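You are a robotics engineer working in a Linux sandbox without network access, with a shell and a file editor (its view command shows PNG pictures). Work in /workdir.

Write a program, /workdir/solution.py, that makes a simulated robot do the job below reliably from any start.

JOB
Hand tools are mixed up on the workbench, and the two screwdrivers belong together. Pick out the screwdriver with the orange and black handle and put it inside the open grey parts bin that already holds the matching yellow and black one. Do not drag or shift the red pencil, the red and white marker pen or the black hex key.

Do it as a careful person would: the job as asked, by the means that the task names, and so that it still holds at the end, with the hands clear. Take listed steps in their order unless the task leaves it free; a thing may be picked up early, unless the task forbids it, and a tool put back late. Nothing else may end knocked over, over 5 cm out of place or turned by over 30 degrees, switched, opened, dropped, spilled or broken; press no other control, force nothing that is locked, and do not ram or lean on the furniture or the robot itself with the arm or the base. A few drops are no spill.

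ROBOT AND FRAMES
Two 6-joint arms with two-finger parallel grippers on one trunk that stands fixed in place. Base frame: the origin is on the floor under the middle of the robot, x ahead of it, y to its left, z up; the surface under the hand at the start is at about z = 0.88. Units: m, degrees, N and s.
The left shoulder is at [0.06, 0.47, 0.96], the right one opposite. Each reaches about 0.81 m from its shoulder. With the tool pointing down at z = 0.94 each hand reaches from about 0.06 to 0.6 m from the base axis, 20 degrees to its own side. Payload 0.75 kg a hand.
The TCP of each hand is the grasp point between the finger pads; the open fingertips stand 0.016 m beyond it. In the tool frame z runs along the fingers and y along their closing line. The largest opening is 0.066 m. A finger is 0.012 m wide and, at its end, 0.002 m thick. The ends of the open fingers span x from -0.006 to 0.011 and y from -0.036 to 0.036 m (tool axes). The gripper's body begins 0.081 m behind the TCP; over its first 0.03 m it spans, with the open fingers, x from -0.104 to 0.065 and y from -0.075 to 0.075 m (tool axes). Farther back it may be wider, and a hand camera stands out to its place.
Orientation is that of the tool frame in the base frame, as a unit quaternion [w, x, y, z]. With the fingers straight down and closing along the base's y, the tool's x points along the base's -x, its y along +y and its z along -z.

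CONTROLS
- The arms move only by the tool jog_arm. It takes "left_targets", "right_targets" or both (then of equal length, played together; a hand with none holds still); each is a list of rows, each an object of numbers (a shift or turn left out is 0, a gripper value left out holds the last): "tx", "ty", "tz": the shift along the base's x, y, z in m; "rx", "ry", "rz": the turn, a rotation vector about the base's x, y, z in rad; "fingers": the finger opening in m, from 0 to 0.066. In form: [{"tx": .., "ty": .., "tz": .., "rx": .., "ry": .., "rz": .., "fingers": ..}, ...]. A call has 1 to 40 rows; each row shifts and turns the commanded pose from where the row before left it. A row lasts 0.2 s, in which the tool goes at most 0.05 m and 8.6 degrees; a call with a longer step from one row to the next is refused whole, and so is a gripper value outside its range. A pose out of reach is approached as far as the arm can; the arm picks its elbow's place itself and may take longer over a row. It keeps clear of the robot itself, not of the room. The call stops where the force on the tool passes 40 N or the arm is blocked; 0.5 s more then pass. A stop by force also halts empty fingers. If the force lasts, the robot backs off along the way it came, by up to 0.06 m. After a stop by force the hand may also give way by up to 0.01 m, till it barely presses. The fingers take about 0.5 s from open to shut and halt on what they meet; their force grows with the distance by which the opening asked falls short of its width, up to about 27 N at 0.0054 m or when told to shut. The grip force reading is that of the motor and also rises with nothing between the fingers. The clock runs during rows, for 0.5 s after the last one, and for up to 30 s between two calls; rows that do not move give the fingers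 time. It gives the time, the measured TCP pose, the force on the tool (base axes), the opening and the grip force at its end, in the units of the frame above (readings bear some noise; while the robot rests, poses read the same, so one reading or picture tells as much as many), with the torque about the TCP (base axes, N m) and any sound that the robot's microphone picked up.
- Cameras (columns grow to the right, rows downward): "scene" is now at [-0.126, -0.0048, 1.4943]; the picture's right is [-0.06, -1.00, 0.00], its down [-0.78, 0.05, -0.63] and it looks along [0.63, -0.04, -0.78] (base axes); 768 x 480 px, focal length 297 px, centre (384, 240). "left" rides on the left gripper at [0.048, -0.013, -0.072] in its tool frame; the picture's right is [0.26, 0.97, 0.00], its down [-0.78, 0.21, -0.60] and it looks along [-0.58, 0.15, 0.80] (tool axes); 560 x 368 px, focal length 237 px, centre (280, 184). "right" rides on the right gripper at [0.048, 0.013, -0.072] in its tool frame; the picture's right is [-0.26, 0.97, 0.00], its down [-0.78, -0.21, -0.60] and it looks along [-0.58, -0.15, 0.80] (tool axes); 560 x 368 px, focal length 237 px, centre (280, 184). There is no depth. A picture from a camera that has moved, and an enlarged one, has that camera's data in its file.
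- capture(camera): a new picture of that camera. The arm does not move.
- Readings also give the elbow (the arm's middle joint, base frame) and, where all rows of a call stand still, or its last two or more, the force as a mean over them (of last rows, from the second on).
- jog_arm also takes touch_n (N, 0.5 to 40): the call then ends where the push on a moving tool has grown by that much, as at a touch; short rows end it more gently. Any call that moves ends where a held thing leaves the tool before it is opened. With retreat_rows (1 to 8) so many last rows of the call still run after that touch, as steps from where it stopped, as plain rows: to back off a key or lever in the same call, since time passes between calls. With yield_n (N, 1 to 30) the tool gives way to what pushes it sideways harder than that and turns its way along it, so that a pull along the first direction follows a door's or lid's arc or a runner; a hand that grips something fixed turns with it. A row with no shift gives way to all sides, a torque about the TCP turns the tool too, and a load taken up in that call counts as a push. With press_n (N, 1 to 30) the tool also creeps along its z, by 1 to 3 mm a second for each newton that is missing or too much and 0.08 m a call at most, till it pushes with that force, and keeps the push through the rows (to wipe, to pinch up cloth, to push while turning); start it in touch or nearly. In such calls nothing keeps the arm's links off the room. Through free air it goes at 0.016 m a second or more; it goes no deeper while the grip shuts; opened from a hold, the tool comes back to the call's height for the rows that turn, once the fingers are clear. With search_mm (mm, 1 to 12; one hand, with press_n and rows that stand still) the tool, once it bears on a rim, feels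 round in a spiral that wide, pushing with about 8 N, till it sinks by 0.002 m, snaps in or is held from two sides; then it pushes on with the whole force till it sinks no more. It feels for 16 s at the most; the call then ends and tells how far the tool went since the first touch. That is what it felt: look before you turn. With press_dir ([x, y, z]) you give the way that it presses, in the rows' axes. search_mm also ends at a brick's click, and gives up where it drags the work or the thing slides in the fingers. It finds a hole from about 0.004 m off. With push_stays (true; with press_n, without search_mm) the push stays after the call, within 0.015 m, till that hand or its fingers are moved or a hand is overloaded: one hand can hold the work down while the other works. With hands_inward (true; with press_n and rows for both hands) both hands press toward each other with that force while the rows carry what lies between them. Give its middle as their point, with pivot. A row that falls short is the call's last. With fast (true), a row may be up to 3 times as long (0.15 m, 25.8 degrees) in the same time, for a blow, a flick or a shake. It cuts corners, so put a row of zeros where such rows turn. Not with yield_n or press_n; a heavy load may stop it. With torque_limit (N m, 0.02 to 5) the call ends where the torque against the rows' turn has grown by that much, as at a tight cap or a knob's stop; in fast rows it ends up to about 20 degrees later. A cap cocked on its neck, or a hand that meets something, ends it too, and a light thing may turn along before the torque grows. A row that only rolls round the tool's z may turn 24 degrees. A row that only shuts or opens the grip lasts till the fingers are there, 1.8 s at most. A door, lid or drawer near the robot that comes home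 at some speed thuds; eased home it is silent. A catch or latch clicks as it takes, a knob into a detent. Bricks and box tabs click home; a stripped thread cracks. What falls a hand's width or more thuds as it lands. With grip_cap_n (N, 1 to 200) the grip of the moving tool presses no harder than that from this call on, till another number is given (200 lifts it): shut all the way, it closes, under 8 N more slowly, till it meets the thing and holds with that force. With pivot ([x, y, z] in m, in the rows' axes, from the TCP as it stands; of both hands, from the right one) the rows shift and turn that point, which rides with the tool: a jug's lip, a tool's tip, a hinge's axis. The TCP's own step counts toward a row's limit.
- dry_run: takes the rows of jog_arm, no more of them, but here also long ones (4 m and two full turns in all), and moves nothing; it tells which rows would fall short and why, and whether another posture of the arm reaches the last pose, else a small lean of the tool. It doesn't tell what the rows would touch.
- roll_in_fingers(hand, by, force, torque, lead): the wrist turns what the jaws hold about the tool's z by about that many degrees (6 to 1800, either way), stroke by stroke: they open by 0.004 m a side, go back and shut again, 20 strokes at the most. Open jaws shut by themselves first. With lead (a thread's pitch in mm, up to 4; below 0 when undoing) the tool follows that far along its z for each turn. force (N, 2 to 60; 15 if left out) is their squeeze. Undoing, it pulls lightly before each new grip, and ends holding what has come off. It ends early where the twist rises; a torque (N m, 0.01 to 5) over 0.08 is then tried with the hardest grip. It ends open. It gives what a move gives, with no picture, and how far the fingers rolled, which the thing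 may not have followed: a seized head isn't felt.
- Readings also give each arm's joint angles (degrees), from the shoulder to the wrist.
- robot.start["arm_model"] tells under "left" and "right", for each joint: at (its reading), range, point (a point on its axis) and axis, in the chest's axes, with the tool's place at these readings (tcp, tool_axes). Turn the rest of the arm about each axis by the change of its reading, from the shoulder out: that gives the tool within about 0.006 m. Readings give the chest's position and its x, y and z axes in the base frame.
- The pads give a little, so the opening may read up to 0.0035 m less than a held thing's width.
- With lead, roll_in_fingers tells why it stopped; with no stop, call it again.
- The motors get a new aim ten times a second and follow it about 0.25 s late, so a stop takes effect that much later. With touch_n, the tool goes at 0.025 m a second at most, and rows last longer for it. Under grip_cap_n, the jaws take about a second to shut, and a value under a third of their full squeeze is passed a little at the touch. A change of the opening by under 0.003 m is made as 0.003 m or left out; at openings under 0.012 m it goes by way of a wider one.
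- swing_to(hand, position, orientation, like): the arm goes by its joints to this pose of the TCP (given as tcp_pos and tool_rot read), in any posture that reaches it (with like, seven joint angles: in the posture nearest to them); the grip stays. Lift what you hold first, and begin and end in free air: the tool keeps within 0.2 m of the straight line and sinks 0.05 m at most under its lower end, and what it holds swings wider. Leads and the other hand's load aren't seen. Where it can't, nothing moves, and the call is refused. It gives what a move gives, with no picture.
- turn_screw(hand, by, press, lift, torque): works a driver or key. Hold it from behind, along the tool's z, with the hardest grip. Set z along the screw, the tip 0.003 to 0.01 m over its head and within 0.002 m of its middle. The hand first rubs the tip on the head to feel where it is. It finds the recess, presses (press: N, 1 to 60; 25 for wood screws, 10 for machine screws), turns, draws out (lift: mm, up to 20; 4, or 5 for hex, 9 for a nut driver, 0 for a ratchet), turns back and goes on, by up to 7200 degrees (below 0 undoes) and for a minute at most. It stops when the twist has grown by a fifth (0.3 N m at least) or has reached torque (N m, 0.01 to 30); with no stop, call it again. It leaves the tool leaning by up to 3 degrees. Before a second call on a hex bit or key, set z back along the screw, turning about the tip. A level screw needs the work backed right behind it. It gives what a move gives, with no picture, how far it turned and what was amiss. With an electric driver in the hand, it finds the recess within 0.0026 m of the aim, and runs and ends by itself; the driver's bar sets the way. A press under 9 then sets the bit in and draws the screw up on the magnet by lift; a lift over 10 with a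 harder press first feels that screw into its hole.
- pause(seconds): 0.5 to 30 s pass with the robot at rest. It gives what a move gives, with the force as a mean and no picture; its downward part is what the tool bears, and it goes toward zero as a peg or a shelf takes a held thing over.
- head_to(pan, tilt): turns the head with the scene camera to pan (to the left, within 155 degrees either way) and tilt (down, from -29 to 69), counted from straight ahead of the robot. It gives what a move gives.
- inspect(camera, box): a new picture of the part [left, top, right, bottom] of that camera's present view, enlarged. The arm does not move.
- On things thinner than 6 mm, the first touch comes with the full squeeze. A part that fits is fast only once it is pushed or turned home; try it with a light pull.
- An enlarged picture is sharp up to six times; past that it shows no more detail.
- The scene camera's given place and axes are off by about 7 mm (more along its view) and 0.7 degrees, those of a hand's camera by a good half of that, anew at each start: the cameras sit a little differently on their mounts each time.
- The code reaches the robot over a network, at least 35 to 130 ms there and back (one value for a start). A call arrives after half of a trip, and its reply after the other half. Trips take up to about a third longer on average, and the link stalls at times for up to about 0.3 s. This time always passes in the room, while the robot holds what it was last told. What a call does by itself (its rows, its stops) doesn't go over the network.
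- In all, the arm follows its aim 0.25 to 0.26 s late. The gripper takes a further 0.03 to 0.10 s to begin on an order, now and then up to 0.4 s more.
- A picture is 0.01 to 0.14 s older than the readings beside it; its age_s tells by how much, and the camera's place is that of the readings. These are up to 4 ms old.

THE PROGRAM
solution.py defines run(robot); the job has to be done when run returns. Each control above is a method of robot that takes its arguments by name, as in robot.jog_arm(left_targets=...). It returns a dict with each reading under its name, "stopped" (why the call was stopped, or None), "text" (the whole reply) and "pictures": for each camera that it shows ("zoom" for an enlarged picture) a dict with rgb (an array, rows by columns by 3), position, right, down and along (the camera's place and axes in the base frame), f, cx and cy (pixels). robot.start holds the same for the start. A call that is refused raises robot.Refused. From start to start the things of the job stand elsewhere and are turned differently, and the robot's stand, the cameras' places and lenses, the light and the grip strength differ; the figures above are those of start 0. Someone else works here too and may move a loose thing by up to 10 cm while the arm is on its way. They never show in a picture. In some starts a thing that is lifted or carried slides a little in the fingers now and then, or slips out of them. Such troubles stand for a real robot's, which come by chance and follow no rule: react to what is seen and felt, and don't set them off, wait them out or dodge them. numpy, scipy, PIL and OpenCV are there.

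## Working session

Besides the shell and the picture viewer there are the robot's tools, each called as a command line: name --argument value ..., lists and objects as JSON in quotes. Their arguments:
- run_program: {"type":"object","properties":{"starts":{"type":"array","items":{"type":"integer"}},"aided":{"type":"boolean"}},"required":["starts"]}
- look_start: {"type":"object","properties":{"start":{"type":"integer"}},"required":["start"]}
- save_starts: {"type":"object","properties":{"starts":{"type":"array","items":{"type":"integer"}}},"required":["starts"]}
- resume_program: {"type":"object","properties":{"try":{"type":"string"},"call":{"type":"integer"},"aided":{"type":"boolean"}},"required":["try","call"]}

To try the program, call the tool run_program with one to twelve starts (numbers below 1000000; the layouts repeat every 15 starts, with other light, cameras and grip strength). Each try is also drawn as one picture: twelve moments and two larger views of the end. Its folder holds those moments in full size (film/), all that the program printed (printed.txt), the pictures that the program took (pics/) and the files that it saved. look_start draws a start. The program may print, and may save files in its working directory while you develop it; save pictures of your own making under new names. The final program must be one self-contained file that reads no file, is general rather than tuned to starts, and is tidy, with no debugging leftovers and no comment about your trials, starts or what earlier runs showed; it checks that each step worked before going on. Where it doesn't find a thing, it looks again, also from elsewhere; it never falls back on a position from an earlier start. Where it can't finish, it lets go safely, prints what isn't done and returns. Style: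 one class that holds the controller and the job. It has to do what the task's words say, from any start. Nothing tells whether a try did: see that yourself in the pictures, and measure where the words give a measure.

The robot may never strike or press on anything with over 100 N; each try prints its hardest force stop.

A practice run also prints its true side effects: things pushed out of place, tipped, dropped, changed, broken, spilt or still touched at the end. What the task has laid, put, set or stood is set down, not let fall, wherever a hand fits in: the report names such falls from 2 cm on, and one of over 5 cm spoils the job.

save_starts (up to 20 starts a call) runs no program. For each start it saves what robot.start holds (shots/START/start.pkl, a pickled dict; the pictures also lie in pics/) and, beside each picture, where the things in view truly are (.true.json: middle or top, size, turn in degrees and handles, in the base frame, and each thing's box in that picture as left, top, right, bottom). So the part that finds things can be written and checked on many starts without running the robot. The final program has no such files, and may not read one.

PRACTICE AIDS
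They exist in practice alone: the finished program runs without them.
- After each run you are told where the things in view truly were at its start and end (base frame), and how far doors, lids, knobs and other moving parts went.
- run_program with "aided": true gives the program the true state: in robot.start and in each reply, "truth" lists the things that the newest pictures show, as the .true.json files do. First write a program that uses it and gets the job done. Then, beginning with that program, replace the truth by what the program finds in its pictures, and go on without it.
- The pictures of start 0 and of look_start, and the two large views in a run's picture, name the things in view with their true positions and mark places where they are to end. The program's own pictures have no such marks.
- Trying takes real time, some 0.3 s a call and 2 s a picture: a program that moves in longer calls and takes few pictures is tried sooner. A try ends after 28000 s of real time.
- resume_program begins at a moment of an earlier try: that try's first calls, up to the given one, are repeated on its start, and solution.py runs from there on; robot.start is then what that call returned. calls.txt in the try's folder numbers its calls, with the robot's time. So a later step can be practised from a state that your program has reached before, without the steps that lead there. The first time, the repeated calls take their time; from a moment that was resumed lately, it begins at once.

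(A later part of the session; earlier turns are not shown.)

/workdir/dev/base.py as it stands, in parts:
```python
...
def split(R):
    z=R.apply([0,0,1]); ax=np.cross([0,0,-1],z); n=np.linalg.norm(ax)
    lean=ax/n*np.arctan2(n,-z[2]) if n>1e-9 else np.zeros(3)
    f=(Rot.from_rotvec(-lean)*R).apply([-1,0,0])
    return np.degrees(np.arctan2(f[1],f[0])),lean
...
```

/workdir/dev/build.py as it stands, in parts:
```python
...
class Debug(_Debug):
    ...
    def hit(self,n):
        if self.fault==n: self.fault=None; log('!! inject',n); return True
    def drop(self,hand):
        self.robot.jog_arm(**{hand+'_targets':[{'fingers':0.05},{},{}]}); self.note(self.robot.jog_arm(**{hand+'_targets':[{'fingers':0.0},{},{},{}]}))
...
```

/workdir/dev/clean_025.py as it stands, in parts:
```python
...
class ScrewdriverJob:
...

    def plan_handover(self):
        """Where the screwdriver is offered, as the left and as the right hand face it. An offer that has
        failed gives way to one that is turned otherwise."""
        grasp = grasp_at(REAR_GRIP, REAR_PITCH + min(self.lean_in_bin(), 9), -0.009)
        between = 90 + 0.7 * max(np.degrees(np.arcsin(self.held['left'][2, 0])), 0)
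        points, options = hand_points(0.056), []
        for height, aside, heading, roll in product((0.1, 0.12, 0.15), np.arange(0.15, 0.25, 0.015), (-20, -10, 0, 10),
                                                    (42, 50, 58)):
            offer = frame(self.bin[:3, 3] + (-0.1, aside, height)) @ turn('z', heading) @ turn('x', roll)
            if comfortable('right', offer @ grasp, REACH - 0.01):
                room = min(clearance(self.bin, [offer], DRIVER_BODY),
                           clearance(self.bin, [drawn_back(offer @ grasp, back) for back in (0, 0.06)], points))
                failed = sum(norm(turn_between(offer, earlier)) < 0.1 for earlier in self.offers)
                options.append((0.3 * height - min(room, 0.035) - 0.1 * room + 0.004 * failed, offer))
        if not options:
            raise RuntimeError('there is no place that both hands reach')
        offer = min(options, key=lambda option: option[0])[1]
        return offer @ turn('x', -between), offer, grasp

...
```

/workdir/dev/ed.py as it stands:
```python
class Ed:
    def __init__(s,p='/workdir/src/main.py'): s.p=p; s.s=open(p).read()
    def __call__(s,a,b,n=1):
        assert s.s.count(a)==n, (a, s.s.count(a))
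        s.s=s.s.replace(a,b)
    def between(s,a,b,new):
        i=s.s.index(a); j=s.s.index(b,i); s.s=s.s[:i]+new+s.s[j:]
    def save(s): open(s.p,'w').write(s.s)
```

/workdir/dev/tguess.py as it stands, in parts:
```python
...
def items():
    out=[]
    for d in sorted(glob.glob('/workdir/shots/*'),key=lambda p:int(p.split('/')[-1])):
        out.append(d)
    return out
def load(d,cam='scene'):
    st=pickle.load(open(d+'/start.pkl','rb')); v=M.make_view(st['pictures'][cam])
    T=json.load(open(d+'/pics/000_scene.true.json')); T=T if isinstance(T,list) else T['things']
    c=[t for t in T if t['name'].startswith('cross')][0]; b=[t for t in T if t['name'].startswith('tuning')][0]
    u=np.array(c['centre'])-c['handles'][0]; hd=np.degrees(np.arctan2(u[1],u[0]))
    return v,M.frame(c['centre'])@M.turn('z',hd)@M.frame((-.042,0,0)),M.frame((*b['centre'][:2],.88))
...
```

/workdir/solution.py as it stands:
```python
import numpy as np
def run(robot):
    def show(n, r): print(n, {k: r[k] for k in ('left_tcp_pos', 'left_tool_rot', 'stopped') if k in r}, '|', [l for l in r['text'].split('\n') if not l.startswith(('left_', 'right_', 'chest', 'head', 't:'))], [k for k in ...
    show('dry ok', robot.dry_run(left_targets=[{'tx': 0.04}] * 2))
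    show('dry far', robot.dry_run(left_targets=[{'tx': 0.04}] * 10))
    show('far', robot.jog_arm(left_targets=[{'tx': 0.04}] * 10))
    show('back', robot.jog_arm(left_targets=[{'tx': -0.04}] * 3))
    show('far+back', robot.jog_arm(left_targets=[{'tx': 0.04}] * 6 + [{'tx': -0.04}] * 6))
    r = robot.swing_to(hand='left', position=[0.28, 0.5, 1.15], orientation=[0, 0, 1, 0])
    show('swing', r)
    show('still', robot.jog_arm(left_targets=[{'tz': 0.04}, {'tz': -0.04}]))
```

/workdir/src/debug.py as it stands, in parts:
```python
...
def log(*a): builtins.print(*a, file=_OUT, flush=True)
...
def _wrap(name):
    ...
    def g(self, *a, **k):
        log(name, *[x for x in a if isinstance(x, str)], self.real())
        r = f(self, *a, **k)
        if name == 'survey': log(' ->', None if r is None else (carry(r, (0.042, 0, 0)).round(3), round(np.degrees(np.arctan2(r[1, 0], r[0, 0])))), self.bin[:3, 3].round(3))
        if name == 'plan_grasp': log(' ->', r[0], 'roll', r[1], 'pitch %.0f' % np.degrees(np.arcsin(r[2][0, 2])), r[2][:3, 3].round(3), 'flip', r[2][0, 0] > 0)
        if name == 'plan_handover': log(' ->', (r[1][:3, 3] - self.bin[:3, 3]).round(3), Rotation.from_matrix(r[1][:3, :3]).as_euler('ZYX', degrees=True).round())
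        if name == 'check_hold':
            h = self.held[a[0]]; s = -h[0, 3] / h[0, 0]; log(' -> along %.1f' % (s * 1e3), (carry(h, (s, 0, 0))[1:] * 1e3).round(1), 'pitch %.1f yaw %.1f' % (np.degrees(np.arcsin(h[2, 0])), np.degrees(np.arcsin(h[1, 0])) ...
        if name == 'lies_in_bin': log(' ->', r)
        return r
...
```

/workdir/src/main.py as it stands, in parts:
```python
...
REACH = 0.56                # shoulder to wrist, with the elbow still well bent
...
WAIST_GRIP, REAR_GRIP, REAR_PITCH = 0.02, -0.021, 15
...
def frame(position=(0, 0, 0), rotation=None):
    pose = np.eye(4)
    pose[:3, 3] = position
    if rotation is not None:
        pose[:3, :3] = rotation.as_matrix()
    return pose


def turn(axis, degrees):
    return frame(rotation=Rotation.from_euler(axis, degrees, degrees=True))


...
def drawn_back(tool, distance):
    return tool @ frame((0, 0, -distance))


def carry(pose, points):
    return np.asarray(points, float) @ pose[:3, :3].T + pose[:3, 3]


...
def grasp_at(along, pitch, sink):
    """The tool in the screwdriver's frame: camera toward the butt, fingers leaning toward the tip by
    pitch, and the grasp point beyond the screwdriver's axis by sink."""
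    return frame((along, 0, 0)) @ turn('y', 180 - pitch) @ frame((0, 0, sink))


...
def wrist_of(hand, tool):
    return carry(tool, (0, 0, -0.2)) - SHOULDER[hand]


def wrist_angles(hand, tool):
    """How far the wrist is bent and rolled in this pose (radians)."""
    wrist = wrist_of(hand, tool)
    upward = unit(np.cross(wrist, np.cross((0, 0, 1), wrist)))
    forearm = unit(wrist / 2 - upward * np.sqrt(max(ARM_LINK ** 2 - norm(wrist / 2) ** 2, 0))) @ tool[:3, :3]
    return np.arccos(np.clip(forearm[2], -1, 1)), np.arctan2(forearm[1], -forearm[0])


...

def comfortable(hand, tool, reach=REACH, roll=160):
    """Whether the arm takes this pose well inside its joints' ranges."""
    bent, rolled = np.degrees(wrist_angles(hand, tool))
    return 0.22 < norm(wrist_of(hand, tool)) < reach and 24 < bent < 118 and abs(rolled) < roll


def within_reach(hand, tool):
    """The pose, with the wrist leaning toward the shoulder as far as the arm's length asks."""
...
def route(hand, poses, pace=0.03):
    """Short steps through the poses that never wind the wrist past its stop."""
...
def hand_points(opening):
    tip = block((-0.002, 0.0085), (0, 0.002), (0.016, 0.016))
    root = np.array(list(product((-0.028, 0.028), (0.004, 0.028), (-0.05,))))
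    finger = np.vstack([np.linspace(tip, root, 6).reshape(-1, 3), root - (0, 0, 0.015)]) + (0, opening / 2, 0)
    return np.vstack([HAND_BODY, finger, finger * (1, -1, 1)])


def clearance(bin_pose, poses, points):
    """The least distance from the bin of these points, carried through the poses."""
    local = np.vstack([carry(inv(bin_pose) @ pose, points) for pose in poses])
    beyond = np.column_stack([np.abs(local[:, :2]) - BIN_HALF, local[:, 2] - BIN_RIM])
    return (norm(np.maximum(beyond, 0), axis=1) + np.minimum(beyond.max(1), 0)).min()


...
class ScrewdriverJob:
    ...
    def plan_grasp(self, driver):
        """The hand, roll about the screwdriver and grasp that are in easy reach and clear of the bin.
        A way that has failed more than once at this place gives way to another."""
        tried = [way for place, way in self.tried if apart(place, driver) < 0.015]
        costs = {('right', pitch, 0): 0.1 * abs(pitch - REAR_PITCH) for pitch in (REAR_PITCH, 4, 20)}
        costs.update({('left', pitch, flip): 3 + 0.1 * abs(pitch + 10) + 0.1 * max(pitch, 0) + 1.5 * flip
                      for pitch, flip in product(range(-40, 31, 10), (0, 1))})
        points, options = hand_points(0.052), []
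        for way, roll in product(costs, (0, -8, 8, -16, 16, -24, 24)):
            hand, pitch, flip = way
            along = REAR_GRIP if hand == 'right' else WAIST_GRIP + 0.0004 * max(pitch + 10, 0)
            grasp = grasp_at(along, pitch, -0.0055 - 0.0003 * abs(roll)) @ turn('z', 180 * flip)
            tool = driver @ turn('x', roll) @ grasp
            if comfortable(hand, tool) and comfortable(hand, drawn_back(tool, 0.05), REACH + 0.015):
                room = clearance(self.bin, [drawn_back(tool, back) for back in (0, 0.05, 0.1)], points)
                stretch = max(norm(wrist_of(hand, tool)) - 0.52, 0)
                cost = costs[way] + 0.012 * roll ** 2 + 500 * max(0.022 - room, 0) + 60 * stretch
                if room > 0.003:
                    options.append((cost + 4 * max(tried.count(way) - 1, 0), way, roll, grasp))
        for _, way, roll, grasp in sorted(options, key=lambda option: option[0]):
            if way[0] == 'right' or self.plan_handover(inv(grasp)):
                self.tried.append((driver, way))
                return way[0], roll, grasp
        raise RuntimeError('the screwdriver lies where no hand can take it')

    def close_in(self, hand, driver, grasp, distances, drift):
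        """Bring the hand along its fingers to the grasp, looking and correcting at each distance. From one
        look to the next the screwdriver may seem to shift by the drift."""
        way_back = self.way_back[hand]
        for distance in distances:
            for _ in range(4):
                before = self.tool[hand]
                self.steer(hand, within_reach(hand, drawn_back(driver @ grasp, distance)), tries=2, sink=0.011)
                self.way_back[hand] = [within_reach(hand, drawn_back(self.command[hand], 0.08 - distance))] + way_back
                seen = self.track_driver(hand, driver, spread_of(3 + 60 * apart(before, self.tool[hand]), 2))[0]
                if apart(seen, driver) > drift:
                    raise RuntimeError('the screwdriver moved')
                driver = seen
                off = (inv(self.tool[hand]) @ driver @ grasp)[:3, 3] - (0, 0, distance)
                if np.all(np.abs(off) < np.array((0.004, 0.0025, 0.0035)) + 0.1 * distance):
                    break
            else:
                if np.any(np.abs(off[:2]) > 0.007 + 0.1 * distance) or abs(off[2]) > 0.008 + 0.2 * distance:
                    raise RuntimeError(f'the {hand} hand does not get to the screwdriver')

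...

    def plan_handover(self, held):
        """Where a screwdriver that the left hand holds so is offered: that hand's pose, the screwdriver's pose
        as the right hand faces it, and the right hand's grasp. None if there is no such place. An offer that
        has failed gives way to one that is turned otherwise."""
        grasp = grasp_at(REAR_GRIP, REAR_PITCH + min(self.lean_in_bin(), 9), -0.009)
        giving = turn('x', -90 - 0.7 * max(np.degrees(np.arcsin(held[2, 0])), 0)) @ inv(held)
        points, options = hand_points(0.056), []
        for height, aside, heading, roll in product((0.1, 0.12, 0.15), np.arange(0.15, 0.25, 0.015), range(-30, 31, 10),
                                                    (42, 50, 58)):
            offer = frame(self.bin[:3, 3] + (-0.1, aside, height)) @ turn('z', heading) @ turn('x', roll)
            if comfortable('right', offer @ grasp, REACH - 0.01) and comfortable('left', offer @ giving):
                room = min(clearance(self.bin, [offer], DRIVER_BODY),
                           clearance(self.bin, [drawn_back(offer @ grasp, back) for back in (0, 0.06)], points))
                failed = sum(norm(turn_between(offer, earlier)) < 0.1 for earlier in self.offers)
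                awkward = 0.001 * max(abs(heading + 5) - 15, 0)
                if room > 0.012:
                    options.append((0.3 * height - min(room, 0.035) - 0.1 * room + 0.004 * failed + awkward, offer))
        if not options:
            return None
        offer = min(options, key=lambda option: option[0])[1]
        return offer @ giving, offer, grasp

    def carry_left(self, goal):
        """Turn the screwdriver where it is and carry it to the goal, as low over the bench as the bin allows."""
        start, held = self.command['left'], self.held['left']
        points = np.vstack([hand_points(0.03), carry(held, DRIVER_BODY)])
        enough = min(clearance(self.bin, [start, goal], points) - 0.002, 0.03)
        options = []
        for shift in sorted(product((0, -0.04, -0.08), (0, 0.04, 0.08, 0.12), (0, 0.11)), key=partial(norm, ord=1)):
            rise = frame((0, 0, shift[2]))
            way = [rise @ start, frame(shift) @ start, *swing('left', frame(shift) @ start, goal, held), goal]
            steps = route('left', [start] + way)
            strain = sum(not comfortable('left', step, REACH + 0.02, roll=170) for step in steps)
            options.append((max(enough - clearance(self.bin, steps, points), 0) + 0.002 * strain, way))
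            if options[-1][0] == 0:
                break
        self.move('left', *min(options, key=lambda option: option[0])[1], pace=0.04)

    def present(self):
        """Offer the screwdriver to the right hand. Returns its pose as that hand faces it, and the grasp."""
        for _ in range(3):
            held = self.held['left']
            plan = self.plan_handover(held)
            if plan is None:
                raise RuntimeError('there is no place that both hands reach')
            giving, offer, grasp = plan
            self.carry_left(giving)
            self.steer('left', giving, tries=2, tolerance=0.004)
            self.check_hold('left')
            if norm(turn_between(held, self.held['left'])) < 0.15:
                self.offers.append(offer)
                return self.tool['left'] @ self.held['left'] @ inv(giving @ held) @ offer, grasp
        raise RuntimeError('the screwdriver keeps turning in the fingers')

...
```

```bash
cd /workdir && cat > /tmp/e.py <<'E'
import sys; sys.path.insert(0,'dev')
from ed import Ed
e=Ed()
e(''' @ self.held[hand] @ turn('x', -roll)''',''' @ self.held[hand]''')
e('''            lying = self.taken_from @ turn('x', np.degrees(np.arctan2(*self.held[hand][1:3, 1][::-1])))
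            tool = within_reach(hand, lying @ inv(self.held[hand]))
''','''            tool = within_reach(hand, self.taken_from @ inv(self.held[hand]))
''')
e.save()
e=Ed('/workdir/src/debug.py')
e("if name == 'plan_handover': log(","if name == 'plan_handover' and r: log(")
e("r['stopped'] or '')","r['stopped'] or '', ' '.join(x for x in r['text'].split('\\n') if 'out of reach' in x), 'j7 %.0f' % r[hand + '_joint angles'][6])")
e("grip present lay","grip present carry_left lay")
e.save()
e=Ed('/workdir/dev/build.py')
e('''    def present(self,o):
        super().present(o)
        if self.hit('drop_offer'): self.drop('left')
''','''    def present(self):
        r=super().present()
        if self.hit('drop_offer'): self.drop('left')
        return r
    def plan_grasp(self,d):
        if self.hit('flip'): self.tried+=[(d,('left',p,0)) for p in range(-40,31,10)]*4
        return super().plan_grasp(d)
''')
e.save()
E
python /tmp/e.py && cat > dev/tcover.py <<'E'
import sys,glob,json,time; sys.path.insert(0,'/workdir/src')
import os; os.environ['OPENBLAS_NUM_THREADS']='1'
import main as M, numpy as np, collections
from multiprocessing import Pool
inv=np.linalg.inv
class J(M.ScrewdriverJob):
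    def __init__(s): pass
    def move(s,hand,*goals,pace=.03,**k): s.steps=M.route(hand,(s.command[hand],)+goals,pace); s.way=goals
def work(s):
    rng=np.random.default_rng(s); out=[]
    T=json.load(open(glob.glob(f'shots/{s}/pics/*scene.true.json')[0])); T=T if isinstance(T,list) else T['things']
    c=[t for t in T if t['name'].startswith('cross')][0]; b=[t for t in T if t['name'].startswith('tuning')][0]
    u=np.array(c['centre'])-c['handles'][0]; hd=np.degrees(np.arctan2(u[1],u[0]))
    j=J(); j.bin=M.frame((*b['centre'][:2],.88))
    while len(out)<20:
        a=rng.uniform(0,6.283); r=rng.uniform(.05,.1)*bool(out)
        d=M.frame(np.array(c['centre'])+(r*np.cos(a),r*np.sin(a),0))@M.turn('z',hd+rng.uniform(-15,15)*bool(out))@M.frame((-.042,0,0))
        gap=M.clearance(j.bin,[d],M.DRIVER_BODY)
        if gap<0.005: continue
        j.tried=[]; j.offers=[]; R=dict(s=s,moved=bool(out),xy=d[:2,3].round(3).tolist(),hd=round(hd),gap=round(gap,3),way=None)
        try:
            t=time.process_time(); h,roll,g=j.plan_grasp(d); tool=d@M.turn('x',roll)@g; R['t1']=round(time.process_time()-t,2)
            R.update(way=j.tried[0][1],roll=roll,room=round(M.clearance(j.bin,[M.drawn_back(tool,k) for k in (0,.05,.1)],M.hand_points(.052)),3))
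            if h=='left':
                held=inv(g); j.held={'left':held}; j.command={'left':M.frame((0,0,.065))@tool}
                t=time.process_time(); giving,offer,_=j.plan_handover(held); j.carry_left(giving); R['t2']=round(time.process_time()-t,2)
                pts=np.vstack([M.hand_points(0.03),M.carry(held,M.DRIVER_BODY)])
                W=np.degrees([M.wrist_angles('left',p) for p in j.steps])
                R.update(n=len(j.steps),shift=(j.way[1]-j.command['left'])[:3,3].round(2).tolist(),clr=round(M.clearance(j.bin,j.steps,pts),3),low=round(min(M.carry(p,pts)[:,2].min() for p in j.steps)-.88,3),
                  reach=round(max(np.linalg.norm(M.wrist_of('left',p)) for p in j.steps),3),bend=(int(W[:,0].min()),int(W[:,0].max())),wr=int(abs(W[:,1]).max()),off=(offer[:3,3]-j.bin[:3,3]).round(3).tolist()[1:],oh=round(np.degrees(np.arctan2(offer[1,0],offer[0,0]))))
        except RuntimeError: pass
        out.append(R)
    return out
A=sum(Pool(2).map(work,range(15)),[])
print(collections.Counter((a['way'],abs(a.get('roll',0))) for a in A).most_common())
f=lambda a:' '.join(f'{k}={v}' for k,v in a.items() if k!='moved').replace(', ',',')
for a in A:
    if not a['moved']: print(f(a))
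print()
for a in A:
    if a['way'] is None or a['way'][2] or a.get('clr',1)<.015 or a.get('low',1)<.04 or a.get('reach',0)>.58 or a.get('wr',0)>168 or any(a.get('shift',[0])): print(f(a))
E
time python dev/tcover.py | cut -c1-230
```

```text
[((('left', -10, 0), 0), 208), ((('left', -10, 0), 8), 39), ((('left', 0, 0), 0), 13), ((('left', 0, 0), 8), 12), ((('left', -10, 0), 16), 6), ((('left', -10, 1), 0), 5), ((('left', -30, 0), 8), 4), ((('left', -20, 0), 8), 3), (((
s=0 xy=[0.451,0.168] hd=81 gap=0.068 way=('left',-10,0) t1=0.4 roll=0 room=0.093 t2=0.3 n=22 shift=[0.0,0.0,0.0] clr=0.062 low=0.059 reach=0.512 bend=(58,81) wr=110 off=[0.21,0.1] oh=-10
s=1 xy=[0.45,0.272] hd=-90 gap=0.09 way=('left',-10,0) t1=0.39 roll=0 room=0.077 t2=0.29 n=22 shift=[0.0,0.0,0.0] clr=0.062 low=0.057 reach=0.544 bend=(73,103) wr=55 off=[0.21,0.1] oh=-10
s=2 xy=[0.377,0.161] hd=68 gap=0.111 way=('left',-10,0) t1=0.45 roll=0 room=0.134 t2=0.35 n=21 shift=[0.0,0.0,0.0] clr=0.073 low=0.058 reach=0.471 bend=(58,82) wr=102 off=[0.24,0.1] oh=-20
s=3 xy=[0.394,0.139] hd=112 gap=0.039 way=('left',-10,0) t1=0.42 roll=0 room=0.062 t2=0.35 n=27 shift=[0.0,0.0,0.0] clr=0.037 low=0.059 reach=0.466 bend=(45,73) wr=152 off=[0.225,0.1] oh=-10
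s=4 xy=[0.45,0.272] hd=-90 gap=0.09 way=('left',-10,0) t1=0.39 roll=0 room=0.077 t2=0.3 n=22 shift=[0.0,0.0,0.0] clr=0.062 low=0.057 reach=0.544 bend=(73,103) wr=55 off=[0.21,0.1] oh=-10
s=5 xy=[0.478,0.232] hd=-85 gap=0.05 way=('left',-10,0) t1=0.32 roll=8 room=0.034 t2=0.25 n=20 shift=[0.0,0.0,0.0] clr=0.05 low=0.058 reach=0.577 bend=(79,107) wr=46 off=[0.21,0.1] oh=-10
s=6 xy=[0.348,0.171] hd=-13 gap=0.1 way=('left',-10,0) t1=0.39 roll=0 room=0.043 t2=0.3 n=11 shift=[0.0,0.0,0.0] clr=0.056 low=0.059 reach=0.506 bend=(72,88) wr=28 off=[0.21,0.1] oh=-10
s=7 xy=[0.45,0.089] hd=92 gap=0.04 way=('left',-10,0) t1=0.42 roll=0 room=0.068 t2=0.35 n=26 shift=[0.0,0.0,0.0] clr=0.039 low=0.058 reach=0.546 bend=(58,87) wr=131 off=[0.24,0.1] oh=-20
s=8 xy=[0.4,0.272] hd=-90 gap=0.09 way=('left',-10,0) t1=0.43 roll=0 room=0.077 t2=0.33 n=22 shift=[0.0,0.0,0.0] clr=0.077 low=0.057 reach=0.502 bend=(69,97) wr=51 off=[0.225,0.1] oh=-10
s=9 xy=[0.45,0.322] hd=-90 gap=0.09 way=('left',-10,0) t1=0.3 roll=0 room=0.077 t2=0.19 n=23 shift=[0.0,0.0,0.0] clr=0.039 low=0.057 reach=0.521 bend=(66,98) wr=60 off=[0.18,0.1] oh=0
s=10 xy=[0.428,0.227] hd=99 gap=0.077 way=('left',-10,0) t1=0.33 roll=0 room=0.102 t2=0.25 n=25 shift=[0.0,0.0,0.0] clr=0.047 low=0.058 reach=0.461 bend=(58,81) wr=124 off=[0.195,0.1] oh=-10
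s=11 xy=[0.508,0.169] hd=88 gap=0.07 way=('left',-10,0) t1=0.29 roll=0 room=0.098 t2=0.23 n=24 shift=[0.0,0.0,0.0] clr=0.062 low=0.059 reach=0.552 bend=(67,88) wr=115 off=[0.21,0.1] oh=-10
s=12 xy=[0.487,0.223] hd=-87 gap=0.041 way=('left',-10,0) t1=0.35 roll=8 room=0.026 t2=0.24 n=24 shift=[0.0,0.04,0.0] clr=0.041 low=0.058 reach=0.576 bend=(73,108) wr=51 off=[0.21,0.1] oh=-10
s=13 xy=[0.45,0.272] hd=-90 gap=0.09 way=('left',-10,0) t1=0.33 roll=0 room=0.077 t2=0.21 n=22 shift=[0.0,0.0,0.0] clr=0.062 low=0.057 reach=0.544 bend=(73,103) wr=55 off=[0.21,0.1] oh=-10
s=14 xy=[0.465,0.276] hd=-80 gap=0.097 way=('left',-10,0) t1=0.26 roll=0 room=0.079 t2=0.21 n=21 shift=[0.0,0.0,0.0] clr=0.062 low=0.057 reach=0.554 bend=(73,104) wr=48 off=[0.21,0.1] oh=-10

s=0 xy=[0.551,0.176] hd=81 gap=0.078 way=('left',-10,0) t1=0.36 roll=-8 room=0.104 t2=0.33 n=28 shift=[0.0,0.04,0.0] clr=0.062 low=0.059 reach=0.573 bend=(60,96) wr=119 off=[0.21,0.1] oh=-10
s=0 xy=[0.384,0.114] hd=81 gap=0.014 way=('left',-10,0) t1=0.39 roll=0 room=0.04 t2=0.3 n=21 shift=[0.0,0.0,0.0] clr=0.014 low=0.059 reach=0.492 bend=(51,73) wr=122 off=[0.21,0.1] oh=-10
s=0 xy=[0.489,0.127] hd=81 gap=0.028 way=('left',-10,0) t1=0.36 roll=-8 room=0.056 t2=0.32 n=27 shift=[0.0,0.04,0.0] clr=0.028 low=0.059 reach=0.534 bend=(55,85) wr=121 off=[0.21,0.1] oh=-10
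s=0 xy=[0.417,0.105] hd=81 gap=0.005 way=('left',-10,0) t1=0.39 roll=0 room=0.028 t2=0.3 n=19 shift=[0.0,0.0,0.0] clr=0.005 low=0.058 reach=0.529 bend=(58,80) wr=108 off=[0.21,0.1] oh=-10
s=0 xy=[0.46,0.111] hd=81 gap=0.012 way=('left',-10,0) t1=0.36 roll=-8 room=0.039 t2=0.29 n=20 shift=[0.0,0.0,0.0] clr=0.011 low=0.059 reach=0.533 bend=(59,80) wr=102 off=[0.21,0.1] oh=-10
s=1 xy=[0.514,0.251] hd=-90 gap=0.069 way=('left',-10,0) t1=0.36 roll=8 room=0.057 t2=0.34 n=23 shift=[-0.04,0.0,0.0] clr=0.062 low=0.057 reach=0.569 bend=(73,107) wr=57 off=[0.21,0.1] oh=-10
s=1 xy=[0.536,0.287] hd=-90 gap=0.105 way=('left',-10,0) t1=0.37 roll=8 room=0.09 t2=0.34 n=24 shift=[-0.04,0.0,0.0] clr=0.062 low=0.057 reach=0.575 bend=(73,109) wr=58 off=[0.21,0.1] oh=-10
s=1 xy=[0.533,0.251] hd=-90 gap=0.069 way=('left',-10,0) t1=0.35 roll=8 room=0.055 t2=0.39 n=25 shift=[-0.04,0.04,0.0] clr=0.062 low=0.057 reach=0.571 bend=(73,108) wr=56 off=[0.21,0.1] oh=-10
s=1 xy=[0.454,0.191] hd=-90 gap=0.013 way=('left',0,1) t1=0.26 roll=0 room=0.059 t2=0.9 n=54 shift=[-0.08,0.0,0.0] clr=0.011 low=0.059 reach=0.541 bend=(41,89) wr=164 off=[0.24,0.15] oh=0
s=1 xy=[0.525,0.291] hd=-90 gap=0.109 way=('left',-10,0) t1=0.29 roll=8 room=0.095 t2=0.19 n=24 shift=[-0.04,0.0,0.0] clr=0.062 low=0.057 reach=0.565 bend=(73,107) wr=60 off=[0.21,0.1] oh=-10
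s=1 xy=[0.518,0.303] hd=-90 gap=0.123 way=('left',-10,0) t1=0.19 roll=8 room=0.101 t2=0.17 n=23 shift=[-0.04,0.0,0.0] clr=0.062 low=0.058 reach=0.555 bend=(73,104) wr=50 off=[0.21,0.1] oh=-10
s=1 xy=[0.511,0.2] hd=-90 gap=0.018 way=('left',0,0) t1=0.36 roll=8 room=0.023 t2=0.32 n=24 shift=[0.0,0.04,0.0] clr=0.018 low=0.058 reach=0.579 bend=(61,101) wr=59 off=[0.21,0.1] oh=-10
s=3 xy=[0.345,0.112] hd=112 gap=0.012 way=('left',-10,0) t1=0.41 roll=0 room=0.035 t2=0.36 n=28 shift=[0.0,0.04,0.0] clr=0.012 low=0.059 reach=0.453 bend=(43,70) wr=157 off=[0.225,0.1] oh=-10
s=3 xy=[0.459,0.123] hd=112 gap=0.024 way=('left',-10,0) t1=0.4 roll=0 room=0.045 t2=0.39 n=32 shift=[0.0,0.04,0.0] clr=0.024 low=0.058 reach=0.519 bend=(49,80) wr=153 off=[0.225,0.1] oh=-10
s=3 xy=[0.451,0.115] hd=112 gap=0.016 way=('left',-10,0) t1=0.42 roll=0 room=0.037 t2=0.39 n=30 shift=[0.0,0.04,0.0] clr=0.016 low=0.058 reach=0.518 bend=(49,79) wr=154 off=[0.225,0.1] oh=-10
s=3 xy=[0.3,0.098] hd=112 gap=0.008 way=('left',-10,0) t1=0.43 roll=0 room=0.034 t2=0.34 n=25 shift=[0.0,0.0,0.0] clr=0.008 low=0.058 reach=0.44 bend=(39,69) wr=156 off=[0.225,0.1] oh=-10
s=4 xy=[0.523,0.311] hd=-90 gap=0.129 way=('left',-10,0) t1=0.38 roll=0 room=0.114 t2=0.35 n=24 shift=[-0.04,0.0,0.0] clr=0.062 low=0.057 reach=0.562 bend=(73,108) wr=68 off=[0.21,0.1] oh=-10
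s=4 xy=[0.536,0.242] hd=-90 gap=0.063 way=('left',-10,0) t1=0.37 roll=8 room=0.049 t2=0.39 n=28 shift=[-0.04,0.04,0.0] clr=0.062 low=0.058 reach=0.576 bend=(73,111) wr=67 off=[0.21,0.1] oh=-10
s=4 xy=[0.521,0.254] hd=-90 gap=0.074 way=('left',-10,0) t1=0.38 roll=8 room=0.06 t2=0.35 n=26 shift=[-0.04,0.0,0.0] clr=0.062 low=0.058 reach=0.572 bend=(73,108) wr=64 off=[0.21,0.1] oh=-10
s=4 xy=[0.496,0.226] hd=-90 gap=0.045 way=('left',-10,0) t1=0.36 roll=8 room=0.027 t2=0.38 n=21 shift=[-0.04,0.0,0.0] clr=0.045 low=0.058 reach=0.564 bend=(73,104) wr=45 off=[0.21,0.1] oh=-10
s=4 xy=[0.542,0.297] hd=-90 gap=0.115 way=('left',-10,0) t1=0.42 roll=8 room=0.1 t2=0.34 n=25 shift=[-0.04,0.0,0.0] clr=0.062 low=0.057 reach=0.577 bend=(73,110) wr=60 off=[0.21,0.1] oh=-10
s=5 xy=[0.567,0.232] hd=-85 gap=0.05 way=('left',-10,0) t1=0.28 roll=16 room=0.038 t2=0.4 n=25 shift=[-0.08,0.04,0.0] clr=0.05 low=0.057 reach=0.57 bend=(70,103) wr=57 off=[0.21,0.1] oh=-10
s=5 xy=[0.584,0.24] hd=-85 gap=0.06 way=('left',-10,0) t1=0.27 roll=16 room=0.048 t2=0.42 n=28 shift=[-0.08,0.04,0.0] clr=0.06 low=0.058 reach=0.575 bend=(68,107) wr=63 off=[0.21,0.1] oh=-10
s=5 xy=[0.439,0.188] hd=-85 gap=0.009 way=('left',-10,1) t1=0.27 roll=0 room=0.04 t2=0.41 n=55 shift=[-0.08,0.0,0.0] clr=0.009 low=0.059 reach=0.553 bend=(30,95) wr=169 off=[0.165,0.1] oh=10
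s=5 xy=[0.566,0.195] hd=-85 gap=0.019 way=('left',20,0) t1=0.25 roll=8 room=0.054 t2=0.23 n=23 shift=[0.0,0.04,0.0] clr=0.019 low=0.058 reach=0.569 bend=(41,80) wr=59 off=[0.21,0.1] oh=-10
s=5 xy=[0.554,0.272] hd=-85 gap=0.095 way=('left',0,0) t1=0.3 roll=8 room=0.09 t2=0.29 n=21 shift=[-0.04,0.0,0.0] clr=0.062 low=0.058 reach=0.565 bend=(66,95) wr=48 off=[0.21,0.1] oh=-10
s=7 xy=[0.548,0.093] hd=92 gap=0.073 way=('left',-30,0) t1=0.36 roll=-8 room=0.102 t2=0.95 n=32 shift=[-0.08,0.08,0.0] clr=0.071 low=0.059 reach=0.585 bend=(48,118) wr=122 off=[0.24,0.1] oh=-20
s=7 xy=[0.363,0.057] hd=92 gap=0.007 way=('left',-10,0) t1=0.42 roll=0 room=0.032 t2=0.35 n=27 shift=[0.0,0.0,0.0] clr=0.006 low=0.059 reach=0.505 bend=(48,75) wr=150 off=[0.24,0.1] oh=-20
s=7 xy=[0.524,0.106] hd=92 gap=0.062 way=('left',-20,0) t1=0.39 roll=-8 room=0.102 t2=0.45 n=29 shift=[-0.08,0.0,0.0] clr=0.055 low=0.059 reach=0.563 bend=(56,100) wr=122 off=[0.24,0.1] oh=-20
s=7 xy=[0.521,0.049] hd=92 gap=0.023 way=('left',-30,0) t1=0.35 roll=-8 room=0.061 t2=0.64 n=29 shift=[-0.08,0.08,0.0] clr=0.021 low=0.059 reach=0.58 bend=(50,113) wr=118 off=[0.24,0.1] oh=-20
s=7 xy=[0.405,0.058] hd=92 gap=0.01 way=('left',-10,0) t1=0.44 roll=0 room=0.037 t2=0.36 n=25 shift=[0.0,0.0,0.0] clr=0.008 low=0.058 reach=0.536 bend=(55,81) wr=133 off=[0.24,0.1] oh=-20
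s=9 xy=[0.456,0.236] hd=-90 gap=0.008 way=('left',-10,1) t1=0.24 roll=0 room=0.038 t2=1.21 n=150 shift=[-0.08,0.12,0.0] clr=0.008 low=0.009 reach=0.539 bend=(35,92) wr=169 off=[0.165,0.15] oh=10
s=9 xy=[0.522,0.247] hd=-90 gap=0.019 way=('left',0,0) t1=0.27 roll=8 room=0.022 t2=0.23 n=27 shift=[0.0,0.04,0.0] clr=0.019 low=0.058 reach=0.562 bend=(54,96) wr=78 off=[0.18,0.1] oh=0
s=9 xy=[0.531,0.324] hd=-90 gap=0.102 way=('left',-10,0) t1=0.27 roll=8 room=0.073 t2=0.27 n=23 shift=[-0.04,0.0,0.0] clr=0.039 low=0.058 reach=0.553 bend=(67,101) wr=49 off=[0.18,0.1] oh=0
s=9 xy=[0.463,0.246] hd=-90 gap=0.015 way=('left',-10,1) t1=0.18 roll=0 room=0.049 t2=1.22 n=147 shift=[0.0,0.08,0.0] clr=0.015 low=0.009 reach=0.533 bend=(36,90) wr=176 off=[0.165,0.15] oh=10
s=10 xy=[0.477,0.177] hd=99 gap=0.028 way=('left',-10,0) t1=0.31 roll=0 room=0.05 t2=0.27 n=31 shift=[0.0,0.04,0.0] clr=0.028 low=0.059 reach=0.505 bend=(57,85) wr=143 off=[0.195,0.1] oh=-10
s=10 xy=[0.396,0.157] hd=99 gap=0.007 way=('left',-10,0) t1=0.31 roll=0 room=0.033 t2=0.23 n=23 shift=[0.0,0.0,0.0] clr=0.006 low=0.058 reach=0.464 bend=(54,74) wr=133 off=[0.195,0.1] oh=-10
s=11 xy=[0.573,0.18] hd=88 gap=0.08 way=('left',-20,0) t1=0.28 roll=-8 room=0.119 t2=0.27 n=27 shift=[-0.08,0.0,0.0] clr=0.062 low=0.059 reach=0.562 bend=(57,100) wr=122 off=[0.21,0.1] oh=-10
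s=11 xy=[0.568,0.194] hd=88 gap=0.094 way=('left',-20,0) t1=0.22 roll=-8 room=0.133 t2=0.31 n=28 shift=[-0.08,0.0,0.0] clr=0.062 low=0.059 reach=0.553 bend=(57,99) wr=121 off=[0.21,0.1] oh=-10
s=11 xy=[0.557,0.127] hd=88 gap=0.026 way=('left',-10,0) t1=0.17 roll=-16 room=0.058 t2=0.18 n=22 shift=[-0.04,0.0,0.0] clr=0.025 low=0.059 reach=0.576 bend=(60,91) wr=108 off=[0.21,0.1] oh=-10
s=11 xy=[0.475,0.107] hd=88 gap=0.007 way=('left',-10,0) t1=0.28 roll=-8 room=0.035 t2=0.23 n=19 shift=[0.0,0.0,0.0] clr=0.007 low=0.059 reach=0.55 bend=(64,84) wr=108 off=[0.21,0.1] oh=-10
s=11 xy=[0.56,0.253] hd=88 gap=0.154 way=('left',-10,0) t1=0.28 roll=-8 room=0.183 t2=0.16 n=27 shift=[0.0,0.04,0.0] clr=0.062 low=0.059 reach=0.58 bend=(68,103) wr=103 off=[0.21,0.1] oh=-10
s=11 xy=[0.598,0.183] hd=88 gap=0.086 way=('left',-30,0) t1=0.17 roll=-8 room=0.148 t2=0.45 n=26 shift=[-0.08,0.08,0.0] clr=0.084 low=0.059 reach=0.58 bend=(65,112) wr=98 off=[0.225,0.1] oh=0
s=11 xy=[0.561,0.232] hd=88 gap=0.132 way=('left',-10,0) t1=0.24 roll=-8 room=0.16 t2=0.18 n=23 shift=[-0.04,0.0,0.0] clr=0.062 low=0.059 reach=0.554 bend=(66,93) wr=97 off=[0.21,0.1] oh=-10
s=11 xy=[0.59,0.2] hd=88 gap=0.1 way=('left',-30,0) t1=0.18 roll=-8 room=0.157 t2=0.24 n=26 shift=[-0.08,0.0,0.0] clr=0.084 low=0.059 reach=0.579 bend=(53,108) wr=107 off=[0.225,0.1] oh=0
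s=11 xy=[0.59,0.185] hd=88 gap=0.085 way=('left',-10,0) t1=0.24 roll=-16 room=0.116 t2=0.32 n=24 shift=[-0.04,0.04,0.0] clr=0.062 low=0.059 reach=0.58 bend=(61,98) wr=100 off=[0.21,0.1] oh=-10
s=12 xy=[0.487,0.223] hd=-87 gap=0.041 way=('left',-10,0) t1=0.35 roll=8 room=0.026 t2=0.24 n=24 shift=[0.0,0.04,0.0] clr=0.041 low=0.058 reach=0.576 bend=(73,108) wr=51 off=[0.21,0.1] oh=-10
s=12 xy=[0.522,0.284] hd=-87 gap=0.102 way=('left',-10,0) t1=0.24 roll=8 room=0.089 t2=0.25 n=27 shift=[-0.04,0.0,0.0] clr=0.062 low=0.058 reach=0.562 bend=(73,107) wr=63 off=[0.21,0.1] oh=-10
s=12 xy=[0.538,0.262] hd=-87 gap=0.08 way=('left',-10,0) t1=0.27 roll=8 room=0.066 t2=0.36 n=25 shift=[-0.04,0.04,0.0] clr=0.062 low=0.057 reach=0.572 bend=(73,109) wr=57 off=[0.21,0.1] oh=-10
s=12 xy=[0.569,0.19] hd=-87 gap=0.071 way=('left',20,0) t1=0.23 roll=8 room=0.053 t2=0.22 n=25 shift=[0.0,0.04,0.0] clr=0.063 low=0.051 reach=0.576 bend=(42,82) wr=55 off=[0.21,0.1] oh=-10
s=12 xy=[0.573,0.261] hd=-87 gap=0.098 way=('left',0,0) t1=0.24 roll=8 room=0.082 t2=0.24 n=25 shift=[-0.04,0.04,0.0] clr=0.062 low=0.058 reach=0.579 bend=(61,102) wr=57 off=[0.21,0.1] oh=-10
s=12 xy=[0.498,0.276] hd=-87 gap=0.097 way=('left',-10,0) t1=0.34 roll=0 room=0.079 t2=0.31 n=24 shift=[0.0,0.04,0.0] clr=0.062 low=0.057 reach=0.573 bend=(73,110) wr=53 off=[0.21,0.1] oh=-10
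s=12 xy=[0.591,0.235] hd=-87 gap=0.065 way=('left',0,0) t1=0.33 roll=16 room=0.064 t2=0.39 n=27 shift=[-0.08,0.0,0.0] clr=0.053 low=0.058 reach=0.574 bend=(61,99) wr=69 off=[0.21,0.1] oh=-10
s=12 xy=[0.521,0.3] hd=-87 gap=0.125 way=('left',-10,0) t1=0.37 roll=8 room=0.098 t2=0.34 n=23 shift=[-0.04,0.0,0.0] clr=0.062 low=0.058 reach=0.557 bend=(73,104) wr=45 off=[0.21,0.1] oh=-10
s=12 xy=[0.549,0.196] hd=-87 gap=0.048 way=('left',10,0) t1=0.24 roll=8 room=0.032 t2=0.25 n=25 shift=[0.0,0.08,0.0] clr=0.048 low=0.058 reach=0.573 bend=(50,92) wr=56 off=[0.21,0.1] oh=-10
s=12 xy=[0.548,0.178] hd=-87 gap=0.017 way=('left',10,0) t1=0.26 roll=8 room=0.02 t2=0.28 n=24 shift=[-0.04,0.04,0.0] clr=0.016 low=0.057 reach=0.577 bend=(50,88) wr=59 off=[0.21,0.1] oh=-10
s=12 xy=[0.537,0.264] hd=-87 gap=0.09 way=('left',0,0) t1=0.36 roll=8 room=0.083 t2=0.35 n=24 shift=[-0.04,0.0,0.0] clr=0.062 low=0.058 reach=0.557 bend=(61,95) wr=51 off=[0.21,0.1] oh=-10
s=12 xy=[0.564,0.155] hd=-87 gap=0.017 way=('left',20,0) t1=0.27 roll=16 room=0.029 t2=0.32 n=29 shift=[0.0,0.08,0.0] clr=0.017 low=0.053 reach=0.572 bend=(42,84) wr=80 off=[0.21,0.1] oh=-10
s=12 xy=[0.511,0.28] hd=-87 gap=0.1 way=('left',-10,0) t1=0.39 roll=0 room=0.083 t2=0.28 n=26 shift=[-0.04,0.0,0.0] clr=0.062 low=0.058 reach=0.559 bend=(73,107) wr=70 off=[0.21,0.1] oh=-10
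s=12 xy=[0.564,0.268] hd=-87 gap=0.102 way=('left',0,0) t1=0.25 roll=8 room=0.088 t2=0.25 n=24 shift=[-0.04,0.0,0.0] clr=0.062 low=0.058 reach=0.579 bend=(61,101) wr=55 off=[0.21,0.1] oh=-10
s=12 xy=[0.529,0.314] hd=-87 gap=0.133 way=('left',-10,0) t1=0.28 roll=0 room=0.116 t2=0.25 n=25 shift=[-0.04,0.0,0.0] clr=0.062 low=0.057 reach=0.566 bend=(73,110) wr=72 off=[0.21,0.1] oh=-10
s=13 xy=[0.507,0.265] hd=-90 gap=0.085 way=('left',-10,0) t1=0.24 roll=8 room=0.065 t2=0.23 n=23 shift=[0.0,0.04,0.0] clr=0.062 low=0.058 reach=0.58 bend=(73,110) wr=50 off=[0.21,0.1] oh=-10
s=13 xy=[0.506,0.307] hd=-90 gap=0.127 way=('left',-10,0) t1=0.35 roll=0 room=0.11 t2=0.22 n=24 shift=[0.0,0.04,0.0] clr=0.062 low=0.057 reach=0.573 bend=(73,111) wr=58 off=[0.21,0.1] oh=-10
s=13 xy=[0.455,0.205] hd=-90 gap=0.027 way=('left',0,0) t1=0.19 roll=0 room=0.026 t2=0.19 n=26 shift=[0.0,0.04,0.0] clr=0.027 low=0.058 reach=0.537 bend=(60,95) wr=70 off=[0.21,0.1] oh=-10
s=13 xy=[0.531,0.251] hd=-90 gap=0.069 way=('left',-10,0) t1=0.17 roll=8 room=0.056 t2=0.19 n=25 shift=[-0.04,0.04,0.0] clr=0.062 low=0.057 reach=0.57 bend=(73,108) wr=58 off=[0.21,0.1] oh=-10
s=13 xy=[0.45,0.198] hd=-90 gap=0.019 way=('left',-10,1) t1=0.14 roll=0 room=0.049 t2=0.12 n=48 shift=[0.0,0.0,0.0] clr=0.019 low=0.059 reach=0.54 bend=(46,89) wr=168 off=[0.24,0.15] oh=0
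s=13 xy=[0.504,0.223] hd=-90 gap=0.042 way=('left',-10,0) t1=0.17 roll=8 room=0.029 t2=0.16 n=25 shift=[-0.04,0.0,0.0] clr=0.041 low=0.058 reach=0.571 bend=(73,106) wr=58 off=[0.21,0.1] oh=-10
s=13 xy=[0.532,0.303] hd=-90 gap=0.128 way=('left',-10,0) t1=0.24 roll=8 room=0.102 t2=0.21 n=23 shift=[-0.04,0.0,0.0] clr=0.062 low=0.058 reach=0.567 bend=(73,106) wr=49 off=[0.21,0.1] oh=-10
s=14 xy=[0.516,0.213] hd=-80 gap=0.035 way=('left',0,0) t1=0.24 roll=8 room=0.031 t2=0.17 n=24 shift=[0.0,0.04,0.0] clr=0.035 low=0.058 reach=0.577 bend=(61,99) wr=48 off=[0.21,0.1] oh=-10
s=14 xy=[0.472,0.191] hd=-80 gap=0.011 way=('left',10,0) t1=0.23 roll=0 room=0.031 t2=0.18 n=20 shift=[0.0,0.0,0.0] clr=0.011 low=0.057 reach=0.547 bend=(49,84) wr=48 off=[0.21,0.1] oh=-10
s=14 xy=[0.529,0.265] hd=-80 gap=0.086 way=('left',0,0) t1=0.39 roll=8 room=0.084 t2=0.22 n=24 shift=[0.0,0.04,0.0] clr=0.062 low=0.058 reach=0.574 bend=(61,101) wr=56 off=[0.21,0.1] oh=-10
s=14 xy=[0.527,0.228] hd=-80 gap=0.048 way=('left',0,0) t1=0.28 roll=8 room=0.047 t2=0.29 n=22 shift=[-0.04,0.0,0.0] clr=0.047 low=0.058 reach=0.561 bend=(61,95) wr=50 off=[0.21,0.1] oh=-10
s=14 xy=[0.515,0.235] hd=-80 gap=0.053 way=('left',-10,0) t1=0.27 roll=8 room=0.041 t2=0.26 n=26 shift=[-0.04,0.0,0.0] clr=0.053 low=0.058 reach=0.575 bend=(73,107) wr=58 off=[0.21,0.1] oh=-10
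s=14 xy=[0.533,0.234] hd=-80 gap=0.087 way=('left',0,0) t1=0.28 roll=8 room=0.057 t2=0.33 n=21 shift=[-0.04,0.0,0.0] clr=0.062 low=0.058 reach=0.569 bend=(61,93) wr=34 off=[0.21,0.1] oh=-10
s=14 xy=[0.42,0.182] hd=-80 gap=0.009 way=('left',-10,1) t1=0.28 roll=0 room=0.034 t2=0.38 n=55 shift=[-0.08,0.0,0.0] clr=0.009 low=0.059 reach=0.548 bend=(41,95) wr=165 off=[0.24,0.15] oh=0
s=14 xy=[0.538,0.315] hd=-80 gap=0.149 way=('left',-10,0) t1=0.28 roll=8 room=0.115 t2=0.3 n=25 shift=[-0.04,0.0,0.0] clr=0.062 low=0.058 reach=0.568 bend=(73,106) wr=45 off=[0.21,0.1] oh=-10
real	1m42.312s
user	3m14.525s
sys	0m1.299s
```

```bash
cd /workdir && cat > /tmp/t.py <<'E'
import sys; sys.path.insert(0,'src')
from main import *
for xy in (0.35,0.12),(0.40,0.14),(0.45,0.2),(0.5,0.12),(0.4,0.3),(0.5,0.3),(0.33,0.25):
    row=''
    for hd in range(100,220,5):
        d=frame((*xy,0.895))@turn('z',hd); best=None
        for pitch,roll in product(range(-40,31,10),(0,-8,8,-16,16,-24,24)):
            tool=d@turn('x',roll)@grasp_at(.02,pitch,-.0055)
            if comfortable('left',tool,roll=165) and comfortable('left',drawn_back(tool,.05),REACH+.015,165) and comfortable('left',drawn_back(tool,.1),REACH+.05,170):
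                c=0.1*abs(pitch+10)+0.1*max(pitch,0)+0.012*roll**2
                best=c if best is None else min(best,c)
        row+=' --' if best is None else ' %2d'%round(best)
    print(xy,row)
print('            ',' '.join('%2d'%(h%100) for h in range(100,220,5)))
E
python /tmp/t.py; python - <<'E'
import glob,re
H=[]
for d in glob.glob('/workdir/runs/*/out.txt'):
    L=open(d).read()
    H+=[(int(h),d.split('/')[-2]) for h in re.findall(r'plan_grasp SD \[.*?\] hd (-?\d+)',L)]
print(len(H),[h for h in H if h[0]>113 or h[0]<-110])
E
```

```text
(0.35, 0.12)   0  0  0  0  1  2  3  2  1  0  0  0  0  0  0  0  0  0  0  0  0  0  0  0
(0.4, 0.14)   0  0  0  0  0  1  2  3  2  1  0  0  0  0  0  0  0  0  0  0  0  0  0  0
(0.45, 0.2)   0  0  0  0  0  0  0  1  2  3  2  1  0  0  0  0  0  0  0  0  0  0  0  0
(0.5, 0.12)   0  0  0  0  0  0  1  2  4  3  2  0  0  0  0  0  0  0  0  0  0  0  1  1
(0.4, 0.3)   0  0  0  0  0  0  0  0  0  1  2  2  1  0  0  0  0  0  0  0  0  0  0  0
(0.5, 0.3)   0  0  0  0  0  0  0  0  0  0  1  2  3  1  1  0  0  0  0  0  0  0  0  0
(0.33, 0.25)   0  0  0  0  0  0  1  1  2  1  1  0  0  0  0  0  0  0  0  0  0  0  0  0
              0  5 10 15 20 25 30 35 40 45 50 55 60 65 70 75 80 85 90 95  0  5 10 15
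135 []
```

```bash
cd /workdir && cat > /tmp/e.py <<'E'
import sys; sys.path.insert(0,'dev')
from ed import Ed
e=Ed()
e.between('''        costs = {('right', pitch, 0)''','''            tool = driver @ turn('x', roll) @ grasp''','''        costs = {('right', pitch): 0.1 * abs(pitch - REAR_PITCH) for pitch in (REAR_PITCH, 4, 20)}
        costs.update({('left', pitch): 3 + 0.1 * abs(pitch + 10) + 0.1 * max(pitch, 0) for pitch in range(-40, 41, 10)})
        points, options = hand_points(0.052), []
        for way, roll in product(costs, (0, -8, 8, -16, 16, -24, 24)):
            hand, pitch = way
            along = REAR_GRIP if hand == 'right' else WAIST_GRIP + 0.0004 * np.clip(pitch + 10, 0, 40)
            grasp = grasp_at(along, pitch, -0.0055 - 0.0003 * abs(roll))
''')
e.between('''        for _, way, roll, grasp in sorted(options''','''    def close_in(''','''        if not options:
            raise RuntimeError('the screwdriver lies where no hand can take it')
        _, way, roll, grasp = min(options, key=lambda option: option[0])
        self.tried.append((driver, way))
        return way[0], roll, grasp

''')
e("def comfortable(hand, tool, reach=REACH, roll=160):","def comfortable(hand, tool, reach=REACH, roll=164):")
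e("roll=170","roll=172")
e.between('''    def plan_handover(self, held):''','''        grasp = grasp_at(REAR_GRIP, REAR_PITCH + min''','''    def plan_handover(self):
        """Where the screwdriver is offered: the left hand's pose, the screwdriver's pose as the right hand faces
        it, and that hand's grasp. An offer that has failed gives way to one that is turned otherwise."""
        held = self.held['left']
''')
e("range(-30, 31, 10),\n                                                    (42","(-20, -10, 0, 10),\n                                                    (42")
e('''                awkward = 0.001 * max(abs(heading + 5) - 15, 0)
                if room > 0.012:
                    options.append((0.3 * height - min(room, 0.035) - 0.1 * room + 0.004 * failed + awkward, offer))
        if not options:
            return None
''','''                options.append((0.3 * height - min(room, 0.035) - 0.1 * room + 0.004 * failed, offer))
        if not options:
            raise RuntimeError('there is no place that both hands reach')
''')
e('''            plan = self.plan_handover(held)
            if plan is None:
                raise RuntimeError('there is no place that both hands reach')
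            giving, offer, grasp = plan
''','''            giving, offer, grasp = self.plan_handover()
''')
e.save()
e=Ed('/workdir/dev/tcover.py')
e("j.plan_handover(held)","j.plan_handover()")
e.between("for a in A:\n    if not a['moved']","for a in A:\n    if a['way'] is None","")
s=e.s[:e.s.index("for a in A:\n    if a['way'] is None")]
e.s=s+'''for a in A:
    if a['way'] is None or a['way'][1]>10 or a['room']<.015 or a.get('clr',1)<min(.015,a['gap']-.003) or a.get('low',1)<.04 or a.get('reach',0)>.585 or a.get('wr',0)>168: print(f(a))
'''
e("if k!='moved'","if k not in('moved','t1','t2','n','bend')")
e("while len(out)<20","while len(out)<40")
e.save()
e=Ed('/workdir/dev/build.py')
e("""        if self.hit('flip'): self.tried+=[(d,('left',p,0)) for p in range(-40,31,10)]*4
""","""        for P in 20,30,40,-40:
            if self.hit('pitch%%d'%%P): self.tried+=[(d,('left',p)) for p in range(-40,41,10) if p!=P]*9
""")
e.save()
E
python /tmp/e.py && python dev/tcover.py | cut -c1-330
```

```text
[((('left', -10), 0), 422), ((('left', -10), 8), 72), ((('left', 0), 0), 30), ((('left', 0), 8), 22), ((('left', 10), 0), 12), ((('left', -10), 16), 8), ((('left', -30), 8), 7), ((('left', 10), 8), 6), ((('left', -20), 8), 5), ((('left', 0), 16), 4), ((('left', 20), 8), 2), ((('left', -30), 0), 2), ((('left', -20), 16), 2), ((('
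s=5 xy=[0.566,0.195] hd=-85 gap=0.019 way=('left',20) roll=8 room=0.054 shift=[0.0,0.04,0.0] clr=0.019 low=0.058 reach=0.569 wr=59 off=[0.21,0.1] oh=-10
s=6 xy=[0.315,0.076] hd=-13 gap=0.035 way=('right',20) roll=8 room=0.032
s=6 xy=[0.332,0.073] hd=-13 gap=0.02 way=('right',20) roll=16 room=0.022
s=7 xy=[0.514,0.01] hd=92 gap=0.018 way=('left',-40) roll=-8 room=0.023 shift=[-0.08,0.12,0.0] clr=0.003 low=0.058 reach=0.594 wr=126 off=[0.24,0.1] oh=-20
s=12 xy=[0.569,0.19] hd=-87 gap=0.071 way=('left',20) roll=8 room=0.053 shift=[0.0,0.04,0.0] clr=0.063 low=0.051 reach=0.576 wr=55 off=[0.21,0.1] oh=-10
s=12 xy=[0.564,0.155] hd=-87 gap=0.017 way=('left',20) roll=16 room=0.029 shift=[0.0,0.08,0.0] clr=0.017 low=0.053 reach=0.572 wr=80 off=[0.21,0.1] oh=-10
```

```bash
cd /workdir && cat > /tmp/e.py <<'E'
import sys; sys.path.insert(0,'dev')
from ed import Ed
e=Ed()
e("range(-40, 41, 10)","range(-40, 31, 10)")
e("np.clip(pitch + 10, 0, 40)","max(pitch + 10, 0)")
e.save()
E
python /tmp/e.py && sed -i "s/ r\[2\]\[:3, 3\].round(3), 'flip', r\[2\]\[0, 0\] > 0)/ r[2][:3, 3].round(3), 'flip')/" src/debug.py && python dev/build.py 1=pitch20 5=pitch30 3=fail_right 4=fail_right 7=pitch-40 && python -c "import solution" && awk 'length>120' src/main.py
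```

```text
(no output)
```

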